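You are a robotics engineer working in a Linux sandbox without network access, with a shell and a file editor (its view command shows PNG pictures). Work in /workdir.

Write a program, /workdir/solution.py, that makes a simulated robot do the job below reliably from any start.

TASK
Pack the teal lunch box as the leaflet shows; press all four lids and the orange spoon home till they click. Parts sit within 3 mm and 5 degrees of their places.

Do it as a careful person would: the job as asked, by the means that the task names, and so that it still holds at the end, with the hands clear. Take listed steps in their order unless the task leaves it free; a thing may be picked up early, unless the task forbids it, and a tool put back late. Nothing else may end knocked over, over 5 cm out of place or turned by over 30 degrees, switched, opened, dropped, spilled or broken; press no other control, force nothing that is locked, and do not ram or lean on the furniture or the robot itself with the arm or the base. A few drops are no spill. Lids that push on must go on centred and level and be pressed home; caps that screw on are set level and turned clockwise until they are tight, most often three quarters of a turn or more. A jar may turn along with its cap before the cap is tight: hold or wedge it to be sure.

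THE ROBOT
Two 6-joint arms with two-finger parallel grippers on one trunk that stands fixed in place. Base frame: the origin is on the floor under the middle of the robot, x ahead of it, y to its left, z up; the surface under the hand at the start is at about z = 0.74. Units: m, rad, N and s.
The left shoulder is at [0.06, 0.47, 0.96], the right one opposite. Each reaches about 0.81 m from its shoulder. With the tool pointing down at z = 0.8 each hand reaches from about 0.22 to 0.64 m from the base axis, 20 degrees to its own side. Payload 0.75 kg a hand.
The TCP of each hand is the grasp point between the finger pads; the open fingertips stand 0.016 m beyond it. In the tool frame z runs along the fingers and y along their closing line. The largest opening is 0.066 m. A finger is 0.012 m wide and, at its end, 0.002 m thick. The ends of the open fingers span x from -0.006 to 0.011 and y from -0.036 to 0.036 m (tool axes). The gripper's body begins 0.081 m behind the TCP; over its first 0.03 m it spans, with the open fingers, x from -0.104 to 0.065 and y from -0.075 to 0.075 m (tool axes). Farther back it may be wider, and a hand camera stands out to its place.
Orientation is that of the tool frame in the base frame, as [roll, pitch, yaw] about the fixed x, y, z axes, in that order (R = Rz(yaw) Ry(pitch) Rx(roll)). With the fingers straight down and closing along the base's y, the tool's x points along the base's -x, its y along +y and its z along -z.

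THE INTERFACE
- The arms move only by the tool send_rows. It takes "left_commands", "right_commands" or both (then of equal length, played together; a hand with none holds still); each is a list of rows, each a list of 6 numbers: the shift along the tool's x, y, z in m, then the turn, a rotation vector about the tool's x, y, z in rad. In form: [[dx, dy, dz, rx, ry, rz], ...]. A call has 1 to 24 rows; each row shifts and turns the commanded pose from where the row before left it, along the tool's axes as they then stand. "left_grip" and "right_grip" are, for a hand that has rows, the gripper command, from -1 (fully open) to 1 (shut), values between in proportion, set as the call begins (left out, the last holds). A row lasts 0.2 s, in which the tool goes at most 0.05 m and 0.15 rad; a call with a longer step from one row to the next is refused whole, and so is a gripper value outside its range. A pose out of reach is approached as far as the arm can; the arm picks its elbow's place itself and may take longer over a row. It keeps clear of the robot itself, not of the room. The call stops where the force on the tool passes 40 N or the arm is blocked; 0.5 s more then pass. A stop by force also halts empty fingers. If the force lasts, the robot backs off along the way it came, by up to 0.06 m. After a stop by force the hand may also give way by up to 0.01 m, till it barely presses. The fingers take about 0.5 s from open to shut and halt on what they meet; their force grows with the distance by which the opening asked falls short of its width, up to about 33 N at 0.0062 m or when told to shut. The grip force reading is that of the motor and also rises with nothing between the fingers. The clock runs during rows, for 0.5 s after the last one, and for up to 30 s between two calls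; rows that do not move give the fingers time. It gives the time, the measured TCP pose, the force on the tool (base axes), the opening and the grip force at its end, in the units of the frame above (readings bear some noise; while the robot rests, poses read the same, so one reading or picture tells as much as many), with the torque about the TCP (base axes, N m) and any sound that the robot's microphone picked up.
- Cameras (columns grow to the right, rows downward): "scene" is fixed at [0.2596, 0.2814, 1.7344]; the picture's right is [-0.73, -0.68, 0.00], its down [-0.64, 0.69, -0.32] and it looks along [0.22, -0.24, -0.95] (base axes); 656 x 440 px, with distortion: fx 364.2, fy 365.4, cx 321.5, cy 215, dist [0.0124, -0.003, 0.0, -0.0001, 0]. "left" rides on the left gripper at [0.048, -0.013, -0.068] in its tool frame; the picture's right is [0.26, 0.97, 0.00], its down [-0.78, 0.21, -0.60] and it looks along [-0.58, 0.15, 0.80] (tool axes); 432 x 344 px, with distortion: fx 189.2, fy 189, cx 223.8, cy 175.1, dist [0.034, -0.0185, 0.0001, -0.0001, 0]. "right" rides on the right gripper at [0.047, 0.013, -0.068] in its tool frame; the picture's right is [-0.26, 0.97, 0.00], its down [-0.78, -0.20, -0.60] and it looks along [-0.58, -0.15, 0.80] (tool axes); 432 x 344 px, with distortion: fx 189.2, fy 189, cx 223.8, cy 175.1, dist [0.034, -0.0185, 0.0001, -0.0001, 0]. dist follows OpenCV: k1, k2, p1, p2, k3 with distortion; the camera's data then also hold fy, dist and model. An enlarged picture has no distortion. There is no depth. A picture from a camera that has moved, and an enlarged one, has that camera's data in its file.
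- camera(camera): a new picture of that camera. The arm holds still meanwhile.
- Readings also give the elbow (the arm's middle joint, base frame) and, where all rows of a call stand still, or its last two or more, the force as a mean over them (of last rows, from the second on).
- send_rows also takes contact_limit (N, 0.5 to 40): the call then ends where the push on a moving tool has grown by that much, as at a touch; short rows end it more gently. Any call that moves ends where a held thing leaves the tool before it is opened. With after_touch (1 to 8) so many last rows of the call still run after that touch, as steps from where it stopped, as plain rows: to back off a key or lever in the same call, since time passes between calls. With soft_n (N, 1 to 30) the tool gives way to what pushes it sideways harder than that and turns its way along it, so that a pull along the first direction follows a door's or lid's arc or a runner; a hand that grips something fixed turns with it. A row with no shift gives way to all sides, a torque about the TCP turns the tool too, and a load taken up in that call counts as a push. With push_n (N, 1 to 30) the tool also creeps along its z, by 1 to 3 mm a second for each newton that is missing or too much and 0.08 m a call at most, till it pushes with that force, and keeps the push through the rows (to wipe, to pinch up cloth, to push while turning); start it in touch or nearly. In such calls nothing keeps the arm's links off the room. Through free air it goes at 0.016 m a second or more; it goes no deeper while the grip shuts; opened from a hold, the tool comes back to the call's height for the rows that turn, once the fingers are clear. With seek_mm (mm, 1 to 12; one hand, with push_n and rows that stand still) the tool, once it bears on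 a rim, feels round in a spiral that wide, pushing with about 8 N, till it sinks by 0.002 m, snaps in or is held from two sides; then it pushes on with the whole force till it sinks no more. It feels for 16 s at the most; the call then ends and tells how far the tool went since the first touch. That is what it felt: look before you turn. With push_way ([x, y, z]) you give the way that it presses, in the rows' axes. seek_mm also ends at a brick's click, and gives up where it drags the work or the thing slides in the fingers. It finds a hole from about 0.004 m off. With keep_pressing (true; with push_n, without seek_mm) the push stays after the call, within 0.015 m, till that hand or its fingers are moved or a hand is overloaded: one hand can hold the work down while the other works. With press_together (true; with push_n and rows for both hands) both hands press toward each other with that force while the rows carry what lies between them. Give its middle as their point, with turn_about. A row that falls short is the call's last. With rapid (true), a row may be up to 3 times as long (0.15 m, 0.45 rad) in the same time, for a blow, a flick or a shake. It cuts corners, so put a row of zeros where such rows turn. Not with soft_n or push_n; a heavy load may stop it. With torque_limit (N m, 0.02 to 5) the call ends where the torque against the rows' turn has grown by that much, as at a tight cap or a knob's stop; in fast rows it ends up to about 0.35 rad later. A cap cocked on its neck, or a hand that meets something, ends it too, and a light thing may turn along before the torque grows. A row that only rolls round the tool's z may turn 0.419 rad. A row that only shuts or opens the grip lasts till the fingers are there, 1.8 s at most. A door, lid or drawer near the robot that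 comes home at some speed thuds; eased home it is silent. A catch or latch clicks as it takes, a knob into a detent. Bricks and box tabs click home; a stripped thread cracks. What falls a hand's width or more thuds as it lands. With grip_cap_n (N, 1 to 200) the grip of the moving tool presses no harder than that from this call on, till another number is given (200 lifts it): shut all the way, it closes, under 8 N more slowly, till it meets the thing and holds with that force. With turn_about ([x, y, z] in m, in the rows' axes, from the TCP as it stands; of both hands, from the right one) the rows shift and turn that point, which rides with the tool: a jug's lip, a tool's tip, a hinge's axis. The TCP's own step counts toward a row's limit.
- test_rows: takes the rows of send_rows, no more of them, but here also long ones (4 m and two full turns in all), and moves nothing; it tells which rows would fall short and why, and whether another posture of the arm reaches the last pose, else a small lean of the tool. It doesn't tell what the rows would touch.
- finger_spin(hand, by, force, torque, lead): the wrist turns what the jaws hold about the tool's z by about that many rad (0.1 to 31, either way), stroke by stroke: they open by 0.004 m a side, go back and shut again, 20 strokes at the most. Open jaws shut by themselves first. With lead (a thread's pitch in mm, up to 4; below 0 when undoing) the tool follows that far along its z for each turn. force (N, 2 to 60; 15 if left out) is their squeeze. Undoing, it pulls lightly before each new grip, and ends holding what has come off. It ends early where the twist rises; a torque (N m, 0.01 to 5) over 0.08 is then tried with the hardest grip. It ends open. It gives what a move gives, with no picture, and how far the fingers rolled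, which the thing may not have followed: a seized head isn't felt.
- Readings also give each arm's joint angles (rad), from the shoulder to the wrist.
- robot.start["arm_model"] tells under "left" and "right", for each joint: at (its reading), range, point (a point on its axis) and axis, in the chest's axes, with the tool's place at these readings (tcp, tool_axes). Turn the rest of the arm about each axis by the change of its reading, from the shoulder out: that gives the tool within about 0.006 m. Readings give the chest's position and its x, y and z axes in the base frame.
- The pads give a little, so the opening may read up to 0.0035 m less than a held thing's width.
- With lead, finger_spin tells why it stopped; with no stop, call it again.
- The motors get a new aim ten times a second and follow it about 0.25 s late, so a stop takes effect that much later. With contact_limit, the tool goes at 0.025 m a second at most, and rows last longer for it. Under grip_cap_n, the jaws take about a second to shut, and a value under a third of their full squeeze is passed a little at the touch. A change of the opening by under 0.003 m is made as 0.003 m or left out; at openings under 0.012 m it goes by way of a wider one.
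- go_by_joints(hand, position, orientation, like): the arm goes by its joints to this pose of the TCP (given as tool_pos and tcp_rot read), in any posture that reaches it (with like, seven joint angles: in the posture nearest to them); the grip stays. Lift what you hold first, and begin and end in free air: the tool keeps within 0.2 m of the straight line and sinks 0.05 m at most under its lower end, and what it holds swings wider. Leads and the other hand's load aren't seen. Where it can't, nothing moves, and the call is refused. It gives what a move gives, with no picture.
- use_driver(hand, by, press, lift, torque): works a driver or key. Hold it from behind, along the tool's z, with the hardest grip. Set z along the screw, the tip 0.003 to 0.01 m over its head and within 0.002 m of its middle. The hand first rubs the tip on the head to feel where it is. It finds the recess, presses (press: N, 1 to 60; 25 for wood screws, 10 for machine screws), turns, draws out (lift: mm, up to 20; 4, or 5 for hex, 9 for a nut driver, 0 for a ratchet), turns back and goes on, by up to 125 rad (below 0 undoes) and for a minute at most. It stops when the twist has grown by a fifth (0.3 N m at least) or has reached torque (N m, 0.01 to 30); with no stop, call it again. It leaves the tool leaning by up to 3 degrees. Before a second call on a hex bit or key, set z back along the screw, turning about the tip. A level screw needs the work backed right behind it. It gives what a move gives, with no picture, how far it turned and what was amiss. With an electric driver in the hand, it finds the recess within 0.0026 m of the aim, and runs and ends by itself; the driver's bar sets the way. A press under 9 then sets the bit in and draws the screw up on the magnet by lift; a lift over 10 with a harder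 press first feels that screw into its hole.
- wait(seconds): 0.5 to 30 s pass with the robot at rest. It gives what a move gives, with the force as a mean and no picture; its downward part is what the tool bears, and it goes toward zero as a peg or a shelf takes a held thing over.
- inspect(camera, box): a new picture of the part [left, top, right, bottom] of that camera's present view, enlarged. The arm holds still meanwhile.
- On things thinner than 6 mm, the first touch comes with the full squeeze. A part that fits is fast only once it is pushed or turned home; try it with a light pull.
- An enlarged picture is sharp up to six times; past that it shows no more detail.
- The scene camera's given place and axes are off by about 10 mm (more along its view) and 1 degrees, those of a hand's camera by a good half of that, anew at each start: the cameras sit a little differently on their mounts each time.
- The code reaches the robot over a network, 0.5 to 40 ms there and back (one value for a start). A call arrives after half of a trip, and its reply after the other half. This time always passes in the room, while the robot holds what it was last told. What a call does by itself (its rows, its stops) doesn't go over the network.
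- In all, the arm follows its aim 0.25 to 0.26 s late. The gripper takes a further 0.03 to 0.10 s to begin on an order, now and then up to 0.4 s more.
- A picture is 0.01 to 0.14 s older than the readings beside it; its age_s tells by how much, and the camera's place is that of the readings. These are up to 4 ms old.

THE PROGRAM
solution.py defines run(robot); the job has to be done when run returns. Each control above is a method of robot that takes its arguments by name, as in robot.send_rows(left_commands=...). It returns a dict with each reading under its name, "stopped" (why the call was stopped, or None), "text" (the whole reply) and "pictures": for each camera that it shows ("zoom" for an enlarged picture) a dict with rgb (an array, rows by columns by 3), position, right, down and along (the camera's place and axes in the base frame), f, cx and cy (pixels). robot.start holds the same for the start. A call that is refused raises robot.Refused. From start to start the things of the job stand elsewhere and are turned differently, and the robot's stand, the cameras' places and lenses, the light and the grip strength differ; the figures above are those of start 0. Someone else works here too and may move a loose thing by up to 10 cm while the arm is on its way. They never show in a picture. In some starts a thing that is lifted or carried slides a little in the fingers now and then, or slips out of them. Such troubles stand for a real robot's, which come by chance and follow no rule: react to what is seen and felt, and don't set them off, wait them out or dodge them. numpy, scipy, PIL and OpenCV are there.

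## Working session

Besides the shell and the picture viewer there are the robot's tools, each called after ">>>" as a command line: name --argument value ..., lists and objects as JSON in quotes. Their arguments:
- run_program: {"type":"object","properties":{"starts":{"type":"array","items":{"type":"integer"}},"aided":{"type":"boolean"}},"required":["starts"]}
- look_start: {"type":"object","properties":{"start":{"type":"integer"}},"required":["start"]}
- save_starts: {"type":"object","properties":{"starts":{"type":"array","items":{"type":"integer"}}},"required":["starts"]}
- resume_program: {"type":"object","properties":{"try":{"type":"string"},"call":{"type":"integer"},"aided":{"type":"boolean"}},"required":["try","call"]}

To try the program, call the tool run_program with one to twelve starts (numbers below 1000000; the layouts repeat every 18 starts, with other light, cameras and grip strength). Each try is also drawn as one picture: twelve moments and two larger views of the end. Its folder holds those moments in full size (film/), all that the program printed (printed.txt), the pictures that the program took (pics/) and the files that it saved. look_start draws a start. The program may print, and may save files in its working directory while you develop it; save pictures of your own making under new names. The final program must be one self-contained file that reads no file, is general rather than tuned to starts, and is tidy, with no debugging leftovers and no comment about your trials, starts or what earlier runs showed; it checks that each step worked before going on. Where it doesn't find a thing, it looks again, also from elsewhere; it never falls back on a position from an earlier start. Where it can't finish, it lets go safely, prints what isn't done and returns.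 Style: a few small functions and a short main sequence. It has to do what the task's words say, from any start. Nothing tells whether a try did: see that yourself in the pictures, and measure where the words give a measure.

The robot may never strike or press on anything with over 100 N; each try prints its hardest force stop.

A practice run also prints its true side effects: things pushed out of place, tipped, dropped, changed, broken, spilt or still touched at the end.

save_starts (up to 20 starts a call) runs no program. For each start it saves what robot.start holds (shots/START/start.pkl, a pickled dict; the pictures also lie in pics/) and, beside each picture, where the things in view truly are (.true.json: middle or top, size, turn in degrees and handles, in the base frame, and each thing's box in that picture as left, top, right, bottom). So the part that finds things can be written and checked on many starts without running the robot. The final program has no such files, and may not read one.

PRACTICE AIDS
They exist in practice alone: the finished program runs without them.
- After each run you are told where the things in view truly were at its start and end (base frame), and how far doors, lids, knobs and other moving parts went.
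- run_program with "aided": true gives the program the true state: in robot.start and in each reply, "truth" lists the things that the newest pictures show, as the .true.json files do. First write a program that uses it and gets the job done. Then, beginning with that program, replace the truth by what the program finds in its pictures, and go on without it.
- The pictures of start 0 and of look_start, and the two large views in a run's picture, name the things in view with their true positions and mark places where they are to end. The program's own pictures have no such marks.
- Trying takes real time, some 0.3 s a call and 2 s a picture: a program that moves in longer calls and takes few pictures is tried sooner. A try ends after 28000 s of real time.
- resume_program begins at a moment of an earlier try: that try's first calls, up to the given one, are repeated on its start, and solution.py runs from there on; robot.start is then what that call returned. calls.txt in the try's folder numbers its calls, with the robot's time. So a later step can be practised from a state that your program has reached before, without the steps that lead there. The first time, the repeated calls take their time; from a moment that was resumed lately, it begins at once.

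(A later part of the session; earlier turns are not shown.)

>>> run_program --starts '[160,161,162,163,164,165,166,167,168,169,170,171]'

```text
start 160: the program ran to its end; ended at 1469 s after 880 calls; force stops 0; side effects: none; picture: runs/044_start160/film.png
truly, at the start (base frame, m): teal lunch box middle [0.475, 0.145, 0.769], turned -90.0 degrees; long divider middle [0.522, -0.129, 0.767], turned -91.0 degrees; short divider middle [0.58, -0.07, 0.767], turned -91.0 degrees; short divider middle [0.577, -0.19, 0.767], turned -91.0 degrees; green guacamole pot middle [0.594, 0.323, 0.764], turned 1.0 degrees; red salsa pot middle [0.591, 0.475, 0.764], turned 1.0 degrees; yellow queso pot middle [0.592, 0.399, 0.764], turned 1.0 degrees; foil burrito middle [0.422, 0.441, 0.762], turned -89.0 degrees; foil burrito middle [0.347, 0.44, 0.762], turned -89.0 degrees; blue ice pack middle [0.339, 0.327, 0.766], turned 1.0 degrees; mandarin middle [0.426, 0.328, 0.762], turned 1.0 degrees; green pot lid middle [0.508, 0.398, 0.749], turned 1.0 degrees; red pot lid middle [0.51, 0.322, 0.749], turned 1.0 degrees; yellow pot lid middle [0.507, 0.474, 0.749], turned 1.0 degrees; lunch box lid middle [0.359, -0.125, 0.757], turned -91.0 degrees; orange spoon middle [0.478, -0.128, 0.749], turned -91.0 degrees
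truly, at the end (base frame, m): teal lunch box middle [0.353, 0.146, 0.769], turned -89.0 degrees; green guacamole pot middle [0.397, 0.217, 0.764], turned 40.0 degrees; red salsa pot middle [0.399, 0.147, 0.764], turned 52.0 degrees; yellow queso pot middle [0.399, 0.077, 0.764], turned -9.0 degrees; foil burrito middle [0.343, 0.199, 0.762], turned -89.0 degrees; foil burrito middle [0.297, 0.198, 0.762], turned -89.0 degrees; blue ice pack middle [0.32, 0.123, 0.766], turned -1.0 degrees; mandarin middle [0.32, 0.069, 0.762], turned -57.0 degrees; green pot lid middle [0.397, 0.217, 0.782], turned -7.0 degrees; red pot lid middle [0.399, 0.147, 0.782], turned 90.0 degrees; yellow pot lid middle [0.399, 0.077, 0.782], turned -11.0 degrees; lunch box lid middle [0.353, 0.146, 0.806], turned -89.0 degrees; orange spoon middle [0.303, 0.125, 0.807], turned -89.0 degrees; grey drying tray middle [0.444, -0.127, 0.749], turned -91.0 degrees; bamboo tray middle [0.463, 0.397, 0.745], turned -89.0 degrees
long divider: the long divider did not go down on to its seat
mandarin: the mandarin has slid in the fingers
mandarin: its place can't be reached as it is held
The lunch box is packed and closed.

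start 161: the program ran to its end; ended at 1449 s after 886 calls; force stops 0; side effects: none; picture: runs/044_start161/film.png
truly, at the start (base frame, m): teal lunch box middle [0.48, 0.041, 0.769], turned 14.0 degrees; long divider middle [0.501, -0.239, 0.767], turned -91.0 degrees; short divider middle [0.559, -0.18, 0.767], turned -91.0 degrees; short divider middle [0.556, -0.3, 0.767], turned -91.0 degrees; green guacamole pot middle [0.577, 0.218, 0.764], turned -1.0 degrees; red salsa pot middle [0.578, 0.37, 0.764], turned -1.0 degrees; yellow queso pot middle [0.578, 0.294, 0.764], turned -1.0 degrees; foil burrito middle [0.419, 0.35, 0.762], turned -100.0 degrees; foil burrito middle [0.329, 0.39, 0.762], turned -179.0 degrees; blue ice pack middle [0.322, 0.228, 0.766], turned -1.0 degrees; mandarin middle [0.409, 0.227, 0.762], turned -1.0 degrees; green pot lid middle [0.494, 0.294, 0.749], turned -1.0 degrees; red pot lid middle [0.493, 0.218, 0.749], turned -1.0 degrees; yellow pot lid middle [0.494, 0.37, 0.749], turned -1.0 degrees; lunch box lid middle [0.338, -0.235, 0.757], turned -91.0 degrees; orange spoon middle [0.457, -0.238, 0.749], turned -91.0 degrees
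truly, at the end (base frame, m): teal lunch box middle [0.365, 0.011, 0.769], turned 2.0 degrees; green guacamole pot middle [0.295, 0.053, 0.764], turned -71.0 degrees; red salsa pot middle [0.364, 0.057, 0.764], turned 5.0 degrees; yellow queso pot middle [0.435, 0.057, 0.764], turned -55.0 degrees; foil burrito middle [0.313, -0.003, 0.762], turned 1.0 degrees; foil burrito middle [0.314, -0.045, 0.762], turned 1.0 degrees; blue ice pack middle [0.388, -0.022, 0.766], turned -88.0 degrees; mandarin middle [0.441, -0.02, 0.762], turned 60.0 degrees; green pot lid middle [0.295, 0.053, 0.782], turned -38.0 degrees; red pot lid middle [0.364, 0.057, 0.782], turned 1.0 degrees; yellow pot lid middle [0.435, 0.057, 0.782], turned -14.0 degrees; lunch box lid middle [0.365, 0.011, 0.806], turned 1.0 degrees; orange spoon middle [0.387, -0.039, 0.807], turned 1.0 degrees; grey drying tray middle [0.423, -0.237, 0.749], turned -91.0 degrees; bamboo tray middle [0.448, 0.295, 0.745], turned -91.0 degrees
short divider: the short divider did not go down on to its seat
foil burrito: the foil burrito lay against something, and has to be laid flat first
blue ice pack: the left arm fell short: stopped in row 10 (left hand): the held thing left the tool; the commanded pose is now the measured one
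The lunch box is packed and closed.

start 162: the program ran to its end; ended at 1367 s after 807 calls; force stops 0; side effects: none; picture: runs/044_start162/film.png
truly, at the start (base frame, m): teal lunch box middle [0.475, -0.005, 0.769], turned -90.0 degrees; long divider middle [0.525, -0.283, 0.767], turned -85.0 degrees; short divider middle [0.577, -0.218, 0.767], turned -85.0 degrees; short divider middle [0.586, -0.338, 0.767], turned -85.0 degrees; green guacamole pot middle [0.59, 0.177, 0.764], turned 2.0 degrees; red salsa pot middle [0.558, 0.326, 0.764], turned 115.0 degrees; yellow queso pot middle [0.587, 0.253, 0.764], turned 2.0 degrees; foil burrito middle [0.415, 0.291, 0.762], turned -88.0 degrees; foil burrito middle [0.34, 0.288, 0.762], turned -88.0 degrees; blue ice pack middle [0.319, 0.178, 0.766], turned 125.0 degrees; mandarin middle [0.421, 0.178, 0.762], turned 2.0 degrees; green pot lid middle [0.503, 0.25, 0.749], turned 2.0 degrees; red pot lid middle [0.506, 0.174, 0.749], turned 2.0 degrees; yellow pot lid middle [0.478, 0.329, 0.749], turned -84.0 degrees; lunch box lid middle [0.362, -0.295, 0.757], turned -85.0 degrees; orange spoon middle [0.481, -0.286, 0.749], turned -85.0 degrees
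truly, at the end (base frame, m): teal lunch box middle [0.357, 0.01, 0.769], turned -92.0 degrees; green guacamole pot middle [0.403, 0.078, 0.764], turned 47.0 degrees; red salsa pot middle [0.401, 0.007, 0.764], turned 114.0 degrees; yellow queso pot middle [0.398, -0.061, 0.764], turned 0.0 degrees; foil burrito middle [0.348, 0.063, 0.762], turned -92.0 degrees; foil burrito middle [0.304, 0.065, 0.762], turned -92.0 degrees; blue ice pack middle [0.324, -0.011, 0.766], turned 177.0 degrees; mandarin middle [0.321, -0.064, 0.762], turned -73.0 degrees; green pot lid middle [0.403, 0.078, 0.782], turned -9.0 degrees; red pot lid middle [0.401, 0.007, 0.782], turned 30.0 degrees; yellow pot lid middle [0.398, -0.061, 0.782], turned -26.0 degrees; lunch box lid middle [0.357, 0.01, 0.806], turned -92.0 degrees; orange spoon middle [0.306, -0.009, 0.807], turned -92.0 degrees; grey drying tray middle [0.448, -0.289, 0.749], turned -85.0 degrees; bamboo tray middle [0.457, 0.248, 0.745], turned -88.0 degrees
orange spoon: the orange spoon did not click
The lunch box is packed and closed.

start 163: the program ran to its end; ended at 1139 s after 742 calls; force stops 0; side effects: none; picture: runs/044_start163/film.png
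truly, at the start (base frame, m): teal lunch box middle [0.48, -0.001, 0.769], turned -92.0 degrees; long divider middle [0.503, -0.289, 0.767], turned -87.0 degrees; short divider middle [0.556, -0.225, 0.767], turned -87.0 degrees; short divider middle [0.564, -0.345, 0.767], turned -87.0 degrees; green guacamole pot middle [0.577, 0.184, 0.764], turned 0.0 degrees; red salsa pot middle [0.564, 0.325, 0.764], turned 89.0 degrees; yellow queso pot middle [0.577, 0.26, 0.764], turned 0.0 degrees; foil burrito middle [0.407, 0.304, 0.762], turned -90.0 degrees; foil burrito middle [0.332, 0.303, 0.762], turned -90.0 degrees; blue ice pack middle [0.322, 0.19, 0.766], turned 0.0 degrees; mandarin middle [0.409, 0.191, 0.762], turned 0.0 degrees; green pot lid middle [0.493, 0.259, 0.749], turned 0.0 degrees; red pot lid middle [0.493, 0.183, 0.749], turned 0.0 degrees; yellow pot lid middle [0.492, 0.335, 0.749], turned 0.0 degrees; lunch box lid middle [0.34, -0.298, 0.757], turned -87.0 degrees; orange spoon middle [0.459, -0.292, 0.749], turned -87.0 degrees
truly, at the end (base frame, m): teal lunch box middle [0.341, 0.015, 0.769], turned -95.0 degrees; long divider middle [0.351, 0.014, 0.767], turned -95.0 degrees; short divider middle [0.306, -0.02, 0.767], turned 175.0 degrees; green guacamole pot middle [0.391, 0.08, 0.764], turned 40.0 degrees; red salsa pot middle [0.386, 0.01, 0.764], turned 85.0 degrees; yellow queso pot middle [0.381, -0.06, 0.766], turned 11.0 degrees; foil burrito middle [0.336, 0.068, 0.762], turned -95.0 degrees; foil burrito middle [0.291, 0.072, 0.762], turned -95.0 degrees; blue ice pack middle [0.307, -0.005, 0.766], turned -5.0 degrees; mandarin middle [0.302, -0.057, 0.762], turned -78.0 degrees; green pot lid middle [0.391,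 0.08, 0.782], turned 3.0 degrees; red pot lid middle [0.386, 0.01, 0.783], turned -15.0 degrees; yellow pot lid middle [0.38, -0.059, 0.783], turned -73.0 degrees; lunch box lid middle [0.341, 0.015, 0.806], turned -95.0 degrees; orange spoon middle [0.289, -0.001, 0.807], turned -95.0 degrees; grey drying tray middle [0.426, -0.293, 0.749], turned -87.0 degrees
short divider: the short divider did not go down on to its seat
red pot lid: the red pot lid is not where it was
foil burrito: the foil burrito does not sit right
foil burrito: no grip reaches both the thing and its place
The lunch box is packed and closed.

start 164: the program ran to its end; ended at 1160 s after 761 calls; force stops 0; side effects: none; picture: runs/044_start164/film.png
truly, at the start (base frame, m): teal lunch box middle [0.473, 0.042, 0.769], turned -84.0 degrees; long divider middle [0.509, -0.248, 0.767], turned -93.0 degrees; short divider middle [0.569, -0.191, 0.767], turned -93.0 degrees; short divider middle [0.563, -0.311, 0.767], turned -93.0 degrees; green guacamole pot middle [0.57, 0.234, 0.764], turned 0.0 degrees; red salsa pot middle [0.57, 0.386, 0.764], turned 0.0 degrees; yellow queso pot middle [0.57, 0.31, 0.764], turned 0.0 degrees; foil burrito middle [0.4, 0.355, 0.762], turned -90.0 degrees; foil burrito middle [0.325, 0.355, 0.762], turned -90.0 degrees; blue ice pack middle [0.315, 0.242, 0.766], turned 0.0 degrees; mandarin middle [0.402, 0.242, 0.762], turned 0.0 degrees; green pot lid middle [0.486, 0.31, 0.749], turned 0.0 degrees; red pot lid middle [0.486, 0.234, 0.749], turned 0.0 degrees; yellow pot lid middle [0.486, 0.386, 0.749], turned 0.0 degrees; lunch box lid middle [0.346, -0.24, 0.757], turned -93.0 degrees; orange spoon middle [0.472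, -0.203, 0.749], turned -98.0 degrees
truly, at the end (base frame, m): teal lunch box middle [0.341, 0.021, 0.769], turned -93.0 degrees; green guacamole pot middle [0.389, 0.087, 0.764], turned 12.0 degrees; red salsa pot middle [0.386, 0.018, 0.764], turned -22.0 degrees; yellow queso pot middle [0.381, -0.052, 0.764], turned 28.0 degrees; foil burrito middle [0.334, 0.074, 0.762], turned -94.0 degrees; foil burrito middle [0.291, 0.078, 0.762], turned -93.0 degrees; blue ice pack middle [0.307, 0.0, 0.766], turned -4.0 degrees; mandarin middle [0.304, -0.05, 0.762], turned -63.0 degrees; green pot lid middle [0.389, 0.087, 0.782], turned -2.0 degrees; red pot lid middle [0.386, 0.018, 0.782], turned 47.0 degrees; yellow pot lid middle [0.381, -0.052, 0.782], turned -88.0 degrees; lunch box lid middle [0.341, 0.021, 0.806], turned -93.0 degrees; orange spoon middle [0.29, 0.004, 0.807], turned -93.0 degrees; grey drying tray middle [0.431, -0.244, 0.749], turned -93.0 degrees; bamboo tray middle [0.44, 0.31, 0.745], turned -90.0 degrees
short divider: the short divider has slid in the fingers
green guacamole pot: the green guacamole pot is not where it was
foil burrito: the foil burrito does not sit right
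foil burrito: no grip reaches both the thing and its place
The lunch box is packed and closed.

start 165: the program ran to its end; ended at 1203 s after 752 calls; force stops 0; side effects: none; picture: runs/044_start165/film.png
truly, at the start (base frame, m): teal lunch box middle [0.532, 0.136, 0.769], turned -93.0 degrees; long divider middle [0.57, -0.142, 0.767], turned -87.0 degrees; short divider middle [0.624, -0.079, 0.767], turned -87.0 degrees; short divider middle [0.63, -0.199, 0.767], turned -87.0 degrees; green guacamole pot middle [0.624, 0.324, 0.764], turned -1.0 degrees; red salsa pot middle [0.626, 0.475, 0.764], turned -1.0 degrees; yellow queso pot middle [0.625, 0.4, 0.764], turned -1.0 degrees; foil burrito middle [0.455, 0.447, 0.762], turned -91.0 degrees; foil burrito middle [0.38, 0.448, 0.762], turned -91.0 degrees; blue ice pack middle [0.36, 0.32, 0.766], turned -150.0 degrees; mandarin middle [0.456, 0.334, 0.762], turned -1.0 degrees; green pot lid middle [0.541, 0.401, 0.749], turned -1.0 degrees; red pot lid middle [0.54, 0.325, 0.749], turned -1.0 degrees; yellow pot lid middle [0.542, 0.477, 0.749], turned -1.0 degrees; lunch box lid middle [0.408, -0.15, 0.757], turned -87.0 degrees; orange spoon middle [0.526, -0.144, 0.749], turned -87.0 degrees
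truly, at the end (base frame, m): teal lunch box middle [0.38, 0.115, 0.769], turned -82.0 degrees; long divider middle [0.39, 0.116, 0.767], turned -82.0 degrees; green guacamole pot middle [0.414, 0.19, 0.764], turned 40.0 degrees; red salsa pot middle [0.425, 0.121, 0.764], turned -9.0 degrees; yellow queso pot middle [0.435, 0.052, 0.764], turned -3.0 degrees; foil burrito middle [0.362, 0.166, 0.762], turned -82.0 degrees; foil burrito middle [0.319, 0.16, 0.762], turned -82.0 degrees; blue ice pack middle [0.351, 0.088, 0.766], turned -172.0 degrees; mandarin middle [0.359, 0.036, 0.762], turned -95.0 degrees; green pot lid middle [0.414, 0.19, 0.782], turned -11.0 degrees; red pot lid middle [0.425, 0.121, 0.782], turned 52.0 degrees; lunch box lid middle [0.38, 0.115, 0.806], turned -82.0 degrees; orange spoon middle [0.333, 0.088, 0.807], turned -82.0 degrees; grey drying tray middle [0.474, -0.15, 0.749], turned -87.0 degrees; bamboo tray middle [0.495, 0.401, 0.745], turned -91.0 degrees
long divider: the teal lunch box is not where it was
The lunch box is packed and closed.

start 166: the program ran to its end; ended at 1212 s after 768 calls; force stops 0; side effects: none; picture: runs/044_start166/film.png
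truly, at the start (base frame, m): teal lunch box middle [0.501, 0.148, 0.769], turned -34.0 degrees; long divider middle [0.498, -0.137, 0.767], turned -89.0 degrees; short divider middle [0.553, -0.076, 0.767], turned -89.0 degrees; short divider middle [0.556, -0.196, 0.767], turned -89.0 degrees; green guacamole pot middle [0.587, 0.34, 0.764], turned -4.0 degrees; red salsa pot middle [0.588, 0.488, 0.764], turned 21.0 degrees; yellow queso pot middle [0.57, 0.41, 0.764], turned 0.0 degrees; foil burrito middle [0.4, 0.455, 0.762], turned -90.0 degrees; foil burrito middle [0.325, 0.455, 0.762], turned -90.0 degrees; blue ice pack middle [0.315, 0.342, 0.766], turned 0.0 degrees; mandarin middle [0.402, 0.342, 0.762], turned 0.0 degrees; green pot lid middle [0.486, 0.41, 0.749], turned 0.0 degrees; red pot lid middle [0.486, 0.334, 0.749], turned 0.0 degrees; yellow pot lid middle [0.486, 0.486, 0.749], turned 0.0 degrees; lunch box lid middle [0.335, -0.141, 0.757], turned -89.0 degrees; orange spoon middle [0.454, -0.139, 0.749], turned -89.0 degrees
truly, at the end (base frame, m): teal lunch box middle [0.346, 0.121, 0.769], turned -77.0 degrees; long divider middle [0.356, 0.123, 0.767], turned -77.0 degrees; short divider middle [0.315, 0.107, 0.767], turned -167.0 degrees; green guacamole pot middle [0.373, 0.199, 0.764], turned 54.0 degrees; red salsa pot middle [0.389, 0.131, 0.764], turned 11.0 degrees; yellow queso pot middle [0.405, 0.063, 0.764], turned 13.0 degrees; foil burrito middle [0.323, 0.169, 0.762], turned -77.0 degrees; foil burrito middle [0.28, 0.159, 0.762], turned -77.0 degrees; blue ice pack middle [0.319, 0.091, 0.766], turned 13.0 degrees; mandarin middle [0.33, 0.04, 0.762], turned -58.0 degrees; green pot lid middle [0.373, 0.199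, 0.782], turned 4.0 degrees; red pot lid middle [0.389, 0.131, 0.782], turned 47.0 degrees; lunch box lid middle [0.346, 0.121, 0.806], turned -77.0 degrees; orange spoon middle [0.302, 0.089, 0.807], turned -76.0 degrees; grey drying tray middle [0.425, -0.139, 0.749], turned -88.0 degrees; bamboo tray middle [0.44, 0.41, 0.745], turned -90.0 degrees
The lunch box is packed and closed.

start 167: the program ran to its end; ended at 1516 s after 887 calls; force stops 0; side effects: none; picture: runs/044_start167/film.png
truly, at the start (base frame, m): teal lunch box middle [0.522, 0.01, 0.769], turned -91.0 degrees; long divider middle [0.56, -0.289, 0.767], turned -86.0 degrees; short divider middle [0.613, -0.225, 0.767], turned -86.0 degrees; short divider middle [0.62, -0.345, 0.767], turned -86.0 degrees; green guacamole pot middle [0.62, 0.184, 0.764], turned 0.0 degrees; red salsa pot middle [0.62, 0.336, 0.764], turned 0.0 degrees; yellow queso pot middle [0.62, 0.26, 0.764], turned 0.0 degrees; foil burrito middle [0.45, 0.305, 0.762], turned -90.0 degrees; foil burrito middle [0.388, 0.301, 0.762], turned -74.0 degrees; blue ice pack middle [0.384, 0.194, 0.766], turned 118.0 degrees; mandarin middle [0.452, 0.192, 0.762], turned 0.0 degrees; green pot lid middle [0.536, 0.26, 0.749], turned 0.0 degrees; red pot lid middle [0.536, 0.184, 0.749], turned 0.0 degrees; yellow pot lid middle [0.536, 0.336, 0.749], turned 0.0 degrees; lunch box lid middle [0.397, -0.299, 0.757], turned -86.0 degrees; orange spoon middle [0.516, -0.292, 0.749], turned -86.0 degrees
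truly, at the end (base frame, m): teal lunch box middle [0.38, 0.025, 0.769], turned -90.0 degrees; red salsa pot middle [0.424, 0.026, 0.764], turned -18.0 degrees; yellow queso pot middle [0.426, -0.045, 0.764], turned 1.0 degrees; foil burrito middle [0.368, 0.079, 0.762], turned -89.0 degrees; foil burrito middle [0.324, 0.078, 0.762], turned -89.0 degrees; green pot lid middle [0.425, 0.096, 0.782], turned 0.0 degrees; yellow pot lid middle [0.426, -0.045, 0.782], turned -59.0 degrees; lunch box lid middle [0.38, 0.025, 0.806], turned -89.0 degrees; orange spoon middle [0.33, 0.004, 0.807], turned -89.0 degrees; grey drying tray middle [0.486, -0.294, 0.749], turned -86.0 degrees; bamboo tray middle [0.49, 0.261, 0.745], turned -90.0 degrees
long divider: the long divider did not go down on to its seat
short divider: the short divider did not go down on to its seat
short divider: the short divider did not go down on to its seat
The lunch box is packed and closed.

start 168: the program ran to its end; ended at 1365 s after 845 calls; force stops 0; side effects: none; picture: runs/044_start168/film.png
truly, at the start (base frame, m): teal lunch box middle [0.475, -0.005, 0.769], turned -90.0 degrees; long divider middle [0.52, -0.29, 0.767], turned -94.0 degrees; short divider middle [0.581, -0.234, 0.767], turned -94.0 degrees; short divider middle [0.573, -0.354, 0.767], turned -94.0 degrees; green guacamole pot middle [0.587, 0.172, 0.764], turned -136.0 degrees; red salsa pot middle [0.57, 0.336, 0.764], turned 0.0 degrees; yellow queso pot middle [0.57, 0.26, 0.764], turned 0.0 degrees; foil burrito middle [0.4, 0.305, 0.762], turned -90.0 degrees; foil burrito middle [0.302, 0.302, 0.762], turned -114.0 degrees; blue ice pack middle [0.315, 0.192, 0.766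], turned 0.0 degrees; mandarin middle [0.402, 0.192, 0.762], turned 0.0 degrees; green pot lid middle [0.486, 0.26, 0.749], turned 0.0 degrees; red pot lid middle [0.486, 0.184, 0.749], turned 0.0 degrees; yellow pot lid middle [0.486, 0.336, 0.749], turned 0.0 degrees; lunch box lid middle [0.358, -0.278, 0.757], turned -94.0 degrees; orange spoon middle [0.476, -0.287, 0.749], turned -94.0 degrees
truly, at the end (base frame, m): teal lunch box middle [0.343, 0.008, 0.769], turned -99.0 degrees; green guacamole pot middle [0.397, 0.071, 0.764], turned -97.0 degrees; red salsa pot middle [0.386, 0.002, 0.764], turned -5.0 degrees; yellow queso pot middle [0.375, -0.069, 0.764], turned 25.0 degrees; foil burrito middle [0.341, 0.062, 0.762], turned -99.0 degrees; foil burrito middle [0.297, 0.069, 0.762], turned -99.0 degrees; blue ice pack middle [0.307, -0.009, 0.766], turned -9.0 degrees; mandarin middle [0.299, -0.062, 0.762], turned -69.0 degrees; green pot lid middle [0.397, 0.071, 0.782], turned -3.0 degrees; red pot lid middle [0.386, 0.002, 0.782], turned 8.0 degrees; yellow pot lid middle [0.375, -0.069, 0.782], turned 42.0 degrees; lunch box lid middle [0.343, 0.008, 0.806], turned -99.0 degrees; orange spoon middle [0.29, -0.005, 0.807], turned -99.0 degrees; grey drying tray middle [0.443, -0.284, 0.749], turned -94.0 degrees; bamboo tray middle [0.44, 0.26, 0.745], turned -90.0 degrees
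foil burrito: the foil burrito lay against something, and has to be laid flat first
lunch box lid: the lunch box lid did not go down on to its seat
lunch box lid: the lunch box lid did not go down on to its seat
The lunch box is packed and closed.

start 169: the program ran to its end; ended at 1323 s after 814 calls; force stops 0; side effects: none; picture: runs/044_start169/film.png
truly, at the start (base frame, m): teal lunch box middle [0.47, -0.015, 0.769], turned 19.0 degrees; long divider middle [0.524, -0.283, 0.767], turned -87.0 degrees; short divider middle [0.578, -0.221, 0.767], turned -87.0 degrees; short divider middle [0.583, -0.341, 0.767], turned -87.0 degrees; green guacamole pot middle [0.573, 0.176, 0.764], turned 5.0 degrees; red salsa pot middle [0.561, 0.328, 0.764], turned 5.0 degrees; yellow queso pot middle [0.567, 0.252, 0.764], turned 5.0 degrees; foil burrito middle [0.394, 0.283, 0.762], turned -85.0 degrees; foil burrito middle [0.319, 0.277, 0.762], turned -85.0 degrees; blue ice pack middle [0.308, 0.171, 0.766], turned -32.0 degrees; mandarin middle [0.405, 0.171, 0.762], turned 5.0 degrees; green pot lid middle [0.484, 0.245, 0.749], turned 5.0 degrees; red pot lid middle [0.49, 0.169, 0.749], turned 5.0 degrees; yellow pot lid middle [0.478, 0.321, 0.749], turned 5.0 degrees; lunch box lid middle [0.361, -0.291, 0.757], turned -87.0 degrees; orange spoon middle [0.48, -0.286, 0.749], turned -87.0 degrees
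truly, at the end (base frame, m): teal lunch box middle [0.377, 0.032, 0.769], turned 5.0 degrees; green guacamole pot middle [0.304, 0.07, 0.764], turned -76.0 degrees; red salsa pot middle [0.372, 0.076, 0.764], turned -2.0 degrees; yellow queso pot middle [0.442, 0.082, 0.764], turned -51.0 degrees; foil burrito middle [0.325, 0.015, 0.762], turned 5.0 degrees; foil burrito middle [0.329, -0.028, 0.762], turned -174.0 degrees; blue ice pack middle [0.402, 0.001, 0.766], turned -85.0 degrees; mandarin middle [0.454, 0.006, 0.762], turned 73.0 degrees; green pot lid middle [0.304, 0.07, 0.782], turned -60.0 degrees; red pot lid middle [0.372, 0.076, 0.782], turned 1.0 degrees; yellow pot lid middle [0.442, 0.082, 0.782], turned -7.0 degrees; lunch box lid middle [0.377, 0.032, 0.806], turned 5.0 degrees; orange spoon middle [0.402, -0.016, 0.807], turned 5.0 degrees; bamboo tray middle [0.438, 0.242, 0.745], turned -86.0 degrees; grey drying tray middle [0.447, -0.287, 0.749], turned -87.0 degrees
long divider: the long divider lies the other way round
long divider: the long divider lies the other way round
long divider: the long divider lies the other way round
long divider: the long divider lies the other way round
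red pot lid: the fingers did not close on the red pot lid as they should
The lunch box is packed and closed.

start 170: the program ran to its end; ended at 1474 s after 888 calls; force stops 0; side effects: none; picture: runs/044_start170/film.png
truly, at the start (base frame, m): teal lunch box middle [0.531, 0.094, 0.769], turned -101.0 degrees; long divider middle [0.551, -0.193, 0.767], turned -92.0 degrees; short divider middle [0.61, -0.135, 0.767], turned -92.0 degrees; short divider middle [0.606, -0.255, 0.767], turned -92.0 degrees; green guacamole pot middle [0.629, 0.272, 0.764], turned -72.0 degrees; red salsa pot middle [0.611, 0.432, 0.764], turned 0.0 degrees; yellow queso pot middle [0.611, 0.356, 0.764], turned 0.0 degrees; foil burrito middle [0.439, 0.416, 0.762], turned 98.0 degrees; foil burrito middle [0.352, 0.363, 0.762], turned -135.0 degrees; blue ice pack middle [0.356, 0.287, 0.766], turned 0.0 degrees; mandarin middle [0.443, 0.288, 0.762], turned 0.0 degrees; green pot lid middle [0.527, 0.356, 0.749], turned 0.0 degrees; red pot lid middle [0.527, 0.28, 0.749], turned 0.0 degrees; yellow pot lid middle [0.527, 0.432, 0.749], turned 0.0 degrees; lunch box lid middle [0.388, -0.186, 0.757], turned -92.0 degrees; orange spoon middle [0.507, -0.191, 0.749], turned -92.0 degrees
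truly, at the end (base frame, m): teal lunch box middle [0.381, 0.073, 0.769], turned -89.0 degrees; long divider middle [0.392, 0.073, 0.767], turned -89.0 degrees; green guacamole pot middle [0.424, 0.143, 0.764], turned -40.0 degrees; red salsa pot middle [0.425, 0.073, 0.764], turned -8.0 degrees; yellow queso pot middle [0.426, 0.003, 0.764], turned -2.0 degrees; foil burrito middle [0.369, 0.125, 0.762], turned 90.0 degrees; foil burrito middle [0.326, 0.125, 0.762], turned 91.0 degrees; blue ice pack middle [0.349, 0.05, 0.766], turned 1.0 degrees; mandarin middle [0.349, -0.004, 0.762], turned -105.0 degrees; green pot lid middle [0.424, 0.143, 0.782], turned -6.0 degrees; red pot lid middle [0.425, 0.073, 0.782], turned 21.0 degrees; lunch box lid middle [0.381, 0.073, 0.806], turned -89.0 degrees; orange spoon middle [0.331, 0.052, 0.807], turned -89.0 degrees; grey drying tray middle [0.478, -0.19, 0.749], turned -92.0 degrees; bamboo tray middle [0.481, 0.356, 0.745], turned -90.0 degrees
foil burrito: the foil burrito lay against something, and has to be laid flat first
foil burrito: the foil burrito lay against something, and has to be laid flat first
foil burrito: the left arm fell short: stopped in row 10 (left hand): the held thing left the tool; the commanded pose is now the measured one
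The lunch box is packed and closed.

start 171: the program ran to its end; ended at 1246 s after 793 calls; force stops 0; side effects: none; picture: runs/044_start171/film.png
truly, at the start (base frame, m): teal lunch box middle [0.483, 0.003, 0.769], turned -92.0 degrees; long divider middle [0.52, -0.293, 0.767], turned -92.0 degrees; short divider middle [0.579, -0.235, 0.767], turned -92.0 degrees; short divider middle [0.575, -0.355, 0.767], turned -92.0 degrees; green guacamole pot middle [0.576, 0.175, 0.764], turned -1.0 degrees; red salsa pot middle [0.579, 0.327, 0.764], turned -1.0 degrees; yellow queso pot middle [0.578, 0.251, 0.764], turned -1.0 degrees; foil burrito middle [0.409, 0.3, 0.762], turned -91.0 degrees; foil burrito middle [0.316, 0.274, 0.762], turned -126.0 degrees; blue ice pack middle [0.322, 0.188, 0.766], turned -1.0 degrees; mandarin middle [0.409, 0.187, 0.762], turned -1.0 degrees; green pot lid middle [0.494, 0.253, 0.749], turned -1.0 degrees; red pot lid middle [0.492, 0.177, 0.749], turned -1.0 degrees; yellow pot lid middle [0.495, 0.329, 0.749], turned -1.0 degrees; lunch box lid middle [0.357, -0.288, 0.757], turned -92.0 degrees; orange spoon middle [0.476, -0.292, 0.749], turned -92.0 degrees
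truly, at the end (base frame, m): teal lunch box middle [0.339, 0.017, 0.769], turned -94.0 degrees; green guacamole pot middle [0.387, 0.084, 0.764], turned 43.0 degrees; red salsa pot middle [0.382, 0.013, 0.764], turned 0.0 degrees; yellow queso pot middle [0.379, -0.055, 0.764], turned 2.0 degrees; foil burrito middle [0.332, 0.07, 0.762], turned -94.0 degrees; foil burrito middle [0.288, 0.073, 0.762], turned -93.0 degrees; blue ice pack middle [0.304, -0.003, 0.766], turned -4.0 degrees; mandarin middle [0.301, -0.056, 0.762], turned -79.0 degrees; green pot lid middle [0.387, 0.084, 0.782], turned -5.0 degrees; red pot lid middle [0.382, 0.013, 0.782], turned 31.0 degrees; yellow pot lid middle [0.379, -0.055, 0.782], turned 41.0 degrees; lunch box lid middle [0.339, 0.017, 0.806], turned -94.0 degrees; orange spoon middle [0.287, 0.0, 0.807], turned -94.0 degrees; grey drying tray middle [0.444, -0.291, 0.749], turned -92.0 degrees; bamboo tray middle [0.448, 0.254, 0.745], turned -91.0 degrees
foil burrito: the foil burrito lay against something, and has to be laid flat first
foil burrito: the foil burrito does not sit right
foil burrito: no grip reaches both the thing and its place
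The lunch box is packed and closed.
```

```bash
cd /workdir && cat judge && ls runs/044_start160 runs/044_start160/film | head -40; grep -l "truly" runs/044_start160/* 2>/dev/null
```

```text
#!/usr/bin/env python3
# judge RUN...: end errors from the truth in aided logs;  judge - : from pasted "truly, at the end" lines
import sys, re, glob, pickle, numpy as np
P = {'long divider': [(0, 10.5)], 'short divider': [(6, -32.5), (38, -32.5)], 'green guacamole pot': [(-70, 45)], 'red salsa pot': [(0, 45)], 'yellow queso pot': [(70, 45)], 'green pot lid': [(-70, 45)], 'red pot lid': [(0, 45)], 'yellow pot lid': [(70, 45)],
     'foil burrito': [(-53.2, -54.3), (-53.2, -10.8)], 'blue ice pack': [(22, -32.5)], 'mandarin': [(75.2, -32.5)], 'lunch box lid': [(0, 0)], 'orange spoon': [(20.5, -50)]}
Z = {'long divider': 767, 'short divider': 767, 'green guacamole pot': 764, 'red salsa pot': 764, 'yellow queso pot': 764, 'green pot lid': 782.3, 'red pot lid': 782.3, 'yellow pot lid': 782.3, 'foil burrito': 762, 'blue ice pack': 766, 'mandarin': 762, 'lunch box lid': 806, 'orange spoon': 807}
YAW = {'long divider': 0, 'short divider': 90, 'foil burrito': 0, 'blue ice pack': 90, 'lunch box lid': 0, 'orange spoon': 0}
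def one(T, out):
    box = next((x for x in T if x['name'] == 'teal lunch box'), None)
    if not box: return
    a = np.radians(box['yaw']); R = np.array([[np.cos(a), np.sin(a)], [-np.sin(a), np.cos(a)]])
    for x in T:
        if x['name'] in P:
            p = R @ (np.array(x['centre'][:2]) - box['centre'][:2]) * 1000; k = int(np.argmin([np.hypot(*(p - q)) for q in P[x['name']]])); e = p - P[x['name']][k]
            per = 360 if x['name'] in ('orange spoon', 'long divider', 'lunch box lid') else 180
            yaw = (x['yaw'] - box['yaw'] - YAW[x['name']] + per / 2) % per - per / 2 if x['name'] in YAW else 0
            if np.hypot(*e) < 40 or (x['name'], k) not in out: out[x['name'], k] = (e, x['centre'][2] * 1000 - Z[x['name']], yaw, x.get('tilt') or 0)
def show(tag, out):
    s = ''; bad = []
    for n in P:
        for k in range(len(P[n])):
            if (n, k) not in out: s += f' [{n}: unseen]'; continue
            e, z, yaw, t = out[n, k]; r = np.hypot(*e)
            if r > 3 or abs(z) > 1.1 or abs(yaw) > 5 or 5 < t < 175: bad.append(f'{n}{k} {e.round(1)} z{z:.0f} yaw{yaw:.0f} t{t}')
            if n in ('foil burrito', 'blue ice pack', 'mandarin') or r > 2: s += f' {n.split()[-1][:4]}({e[0]:.1f},{e[1]:.1f})={r:.1f}'
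    print(tag, 'BAD ' + '; '.join(bad) if bad else 'ok', s)
if sys.argv[1] == '-':
    for i, l in enumerate(l for l in sys.stdin if 'middle' in l):
        T = [dict(name=m[0].split(': ')[-1].strip(), centre=[float(v) for v in m[1].split(',')], yaw=float(m[2])) for m in re.findall(r'([^;]*?) (?:middle )?\[([^\]]*)\], turned (\S+)', l)]; out = {}; one(T, out); show(i, out)
else:
    for run in sys.argv[1:]:
        for d in sorted(glob.glob(f'/workdir/runs/{run}*/log.pkl')):
            out = {}
            for e in pickle.load(open(d, 'rb')): one(e[2].get('truth') or [], out)
            show(d.split('/')[-2], out)
runs/044_start160:
calls.txt
film
film.png
pics
printed.txt
solution.py

runs/044_start160/film:
00_0s.png
01_45s.png
02_91s.png
03_155s.png
04_224s.png
05_358s.png
06_496s.png
07_722s.png
08_847s.png
09_1046s.png
10_1228s.png
11_1469s.png
runs/044_start160/solution.py
```

```bash
cd /workdir && cat > j2 <<'EOF'
#!/usr/bin/env python3
# compact judge: "start box(x y yaw) | tag x y [yaw] | ..." in mm
import sys, numpy as np
P = dict(g=[(-70,45)], r=[(0,45)], y=[(70,45)], b=[(-53.2,-54.3),(-53.2,-10.8)], i=[(22,-32.5)], m=[(75.2,-32.5)], s=[(20.5,-50)], L=[(0,10.5)], S=[(6,-32.5),(38,-32.5)])
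for l in sys.stdin:
    parts = [p.split() for p in l.split('|')]; n, x, y, yaw = map(float, parts[0]); a = np.radians(yaw); R = np.array([[np.cos(a), np.sin(a)], [-np.sin(a), np.cos(a)]]); out = []; worst = 0
    for t, *v in parts[1:]:
        p = R @ (np.array(v[:2], float) - (x, y)); e = min((p - q for q in P[t]), key=np.linalg.norm); r = np.hypot(*e); worst = max(worst, r)
        out.append(f'{t}({e[0]:.1f},{e[1]:.1f})={r:.1f}')
    print(int(n), 'worst %.1f' % worst, ' '.join(out))
EOF
chmod +x j2; ./j2 <<'EOF'
160 353 146 -89 | g 397 217 | r 399 147 | y 399 77 | b 343 199 | b 297 198 | i 320 123 | m 320 69 | s 303 125
161 365 11 1.5 | g 295 53 | r 364 57 | y 435 57 | b 313 -3 | b 314 -45 | i 388 -22 | m 441 -20 | s 387 -39
162 357 10 -92 | g 403 78 | r 401 7 | y 398 -61 | b 348 63 | b 304 65 | i 324 -11 | m 321 -64 | s 306 -9
163 341 15 -95 | L 351 14 | S 306 -20 | g 391 80 | r 386 10 | y 381 -60 | b 336 68 | b 291 72 | i 307 -5 | m 302 -57 | s 289 -1
164 341 21 -93 | g 389 87 | r 386 18 | y 381 -52 | b 334 74 | b 291 78 | i 307 0 | m 304 -50 | s 290 4
165 380 115 -82 | L 390 116 | g 414 190 | r 425 121 | y 435 52 | b 362 166 | b 319 160 | i 351 88 | m 359 36 | s 333 88
166 346 121 -77 | L 356 123 | S 315 107 | g 373 199 | r 389 131 | y 405 63 | b 323 169 | b 280 159 | i 319 91 | m 330 40 | s 302 89
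167 380 25 -89.5 | g 425 96 | r 424 26 | y 426 -45 | b 368 79 | b 324 78 | s 330 4
168 343 8 -99 | g 397 71 | r 386 2 | y 375 -69 | b 341 62 | b 297 69 | i 307 -9 | m 299 -62 | s 290 -5
169 377 32 5 | g 304 70 | r 372 76 | y 442 82 | b 325 15 | b 329 -28 | i 402 1 | m 454 6 | s 402 -16
170 381 73 -89 | L 392 73 | g 424 143 | r 425 73 | y 426 3 | b 369 125 | b 326 125 | i 349 50 | m 349 -4 | s 331 52
171 339 17 -94 | g 387 84 | r 382 13 | y 379 -55 | b 332 70 | b 288 73 | i 304 -3 | m 301 -56 | s 287 0
EOF
```

```text
160 worst 2.2 g(-0.2,0.2)=0.3 r(-0.2,1.0)=1.0 y(-0.2,-0.2)=0.3 b(0.0,1.7)=1.7 b(0.2,-0.8)=0.8 i(0.4,-0.9)=1.0 m(1.2,-1.8)=2.2 s(-0.4,-0.4)=0.5
161 worst 2.0 g(1.1,-1.2)=1.6 r(0.2,1.0)=1.0 y(1.2,-0.8)=1.5 b(0.9,-1.8)=2.0 b(0.8,-0.3)=0.8 i(0.1,-1.1)=1.1 m(-0.0,-0.5)=0.5 s(0.2,-0.6)=0.6
162 worst 1.7 g(0.4,-1.4)=1.5 r(1.5,-0.9)=1.7 y(-0.5,-1.5)=1.6 b(0.5,-0.0)=0.5 b(0.1,-0.6)=0.6 i(0.1,0.3)=0.3 m(0.0,-0.9)=0.9 s(0.3,-0.3)=0.4
163 worst 1.9 L(0.1,-0.5)=0.5 S(-0.1,0.7)=0.7 g(0.9,-0.9)=1.2 r(1.1,0.3)=1.1 y(1.2,1.4)=1.9 b(0.8,1.2)=1.5 b(0.8,-0.5)=0.9 i(0.9,0.4)=1.0 m(-0.1,-0.1)=0.1 s(-0.0,-0.4)=0.4
164 worst 2.5 g(1.6,-0.5)=1.7 r(0.6,0.1)=0.6 y(0.8,-1.2)=1.5 b(0.6,1.0)=1.2 b(-1.1,1.4)=1.8 i(0.8,-0.4)=0.8 m(-2.4,-0.7)=2.5 s(-0.9,-0.0)=0.9
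165 worst 1.0 L(0.4,-0.5)=0.6 g(0.5,-0.9)=1.0 r(0.3,0.4)=0.5 y(0.0,0.7)=0.7 b(0.2,0.1)=0.2 b(0.1,0.2)=0.2 i(0.7,0.0)=0.7 m(0.1,0.7)=0.7 s(-0.3,-0.3)=0.4
166 worst 2.0 L(0.3,-0.3)=0.4 S(0.7,-0.9)=1.1 g(0.1,-1.1)=1.1 r(-0.1,-0.9)=0.9 y(-0.2,-0.6)=0.6 b(1.3,-0.8)=1.5 b(1.3,-1.5)=2.0 i(1.2,-0.6)=1.3 m(0.1,-1.3)=1.3 s(0.8,-0.1)=0.8
167 worst 1.3 g(-0.6,0.6)=0.9 r(-0.6,-1.0)=1.2 y(0.4,0.4)=0.6 b(-0.9,-0.7)=1.2 b(-0.3,-1.2)=1.3 s(0.1,-0.2)=0.2
168 worst 1.8 g(-0.7,-1.5)=1.7 r(-0.8,-1.6)=1.8 y(1.0,-1.3)=1.7 b(0.2,0.4)=0.4 b(0.1,-0.7)=0.7 i(0.4,-0.4)=0.6 m(0.8,-0.0)=0.8 s(0.6,-0.3)=0.7
169 worst 1.6 g(0.6,-0.8)=1.0 r(-1.1,-0.7)=1.4 y(-0.9,-0.9)=1.2 b(-0.1,-1.6)=1.6 b(0.2,-1.3)=1.3 i(0.2,-0.6)=0.6 m(-0.8,-0.1)=0.8 s(0.2,0.0)=0.2
170 worst 1.5 L(0.2,0.5)=0.5 g(0.8,-0.8)=1.1 r(0.8,-1.0)=1.3 y(0.8,-1.2)=1.5 b(1.0,-0.3)=1.0 b(0.2,0.2)=0.3 i(0.4,0.1)=0.5 m(1.2,-0.8)=1.5 s(-0.4,-0.4)=0.5
171 worst 2.1 g(-0.2,-1.8)=1.8 r(1.0,-1.8)=2.1 y(-1.0,-0.1)=1.0 b(0.8,0.1)=0.8 b(0.9,-0.5)=1.0 i(0.4,-1.0)=1.1 m(0.3,-0.3)=0.4 s(0.1,-0.7)=0.7
```

View /workdir/runs/044_start163/film.png

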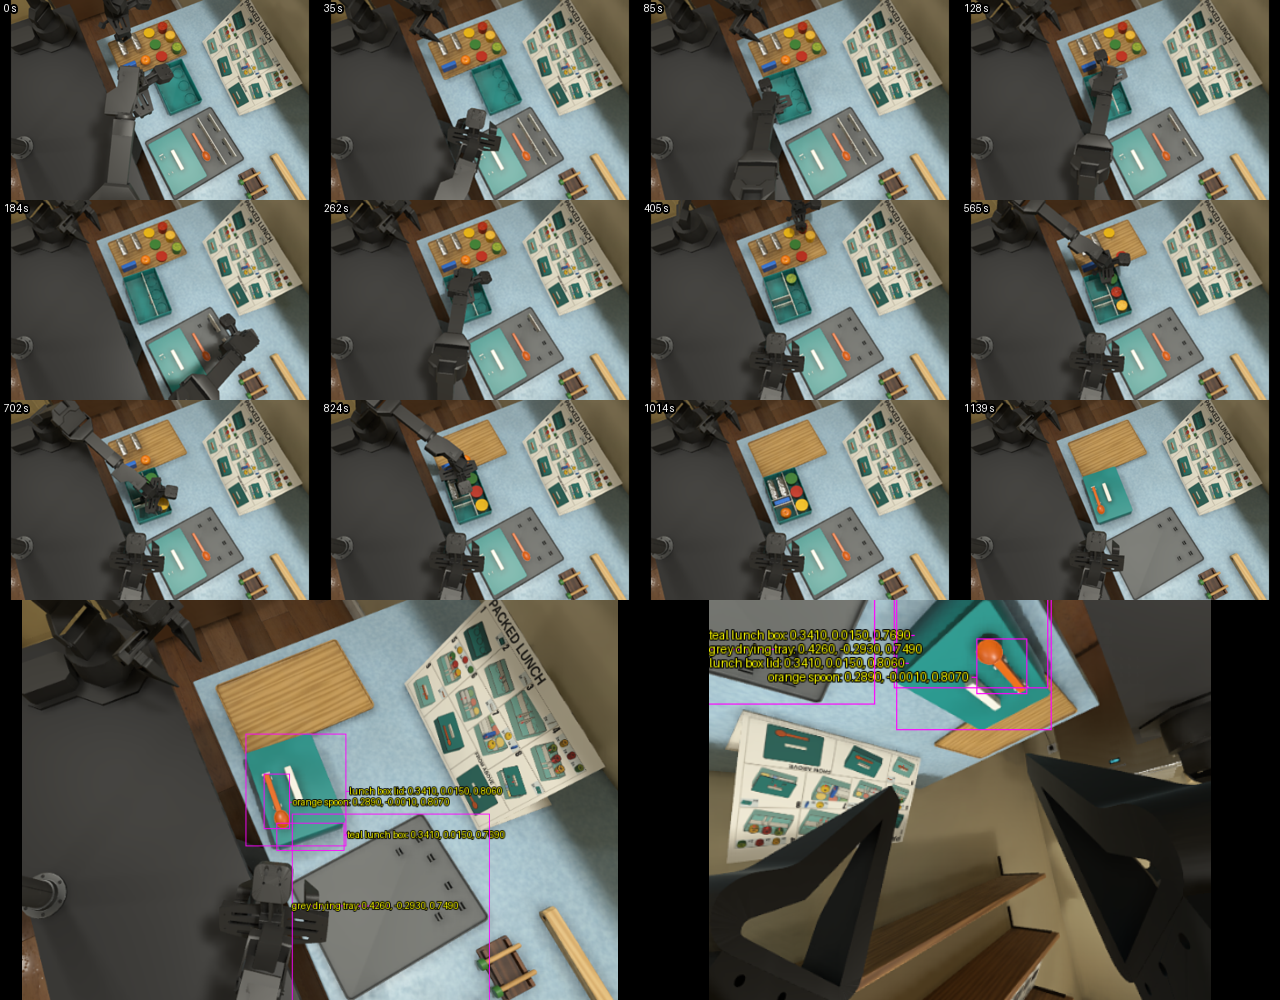

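```bash
cd /workdir && ls runs/044_start163/pics | wc -l; ls runs/044_start163/pics | head -8; sed -n 1,12p runs/044_start163/calls.txt | cut -c1-220; grep -n "click" runs/044_start163/calls.txt | cut -c1-200 | head -20; cat runs/044_start163/printed.txt
```

```text
470
000_left.json
000_left.png
000_right.json
000_right.png
000_scene.json
000_scene.png
001_zoom.json
001_zoom.png
1 0.1 s inspect
2 0.1 s inspect
3 4.5 s send_rows
4 5.2 s go_by_joints
5 9.6 s send_rows
6 10.3 s go_by_joints
7 10.3 s inspect
8 13.7 s send_rows
9 14.4 s go_by_joints
10 14.4 s inspect
11 14.5 s inspect
12 18.7 s send_rows
short divider: the short divider did not go down on to its seat
red pot lid: the red pot lid is not where it was
foil burrito: the foil burrito does not sit right
foil burrito: no grip reaches both the thing and its place
The lunch box is packed and closed.
```

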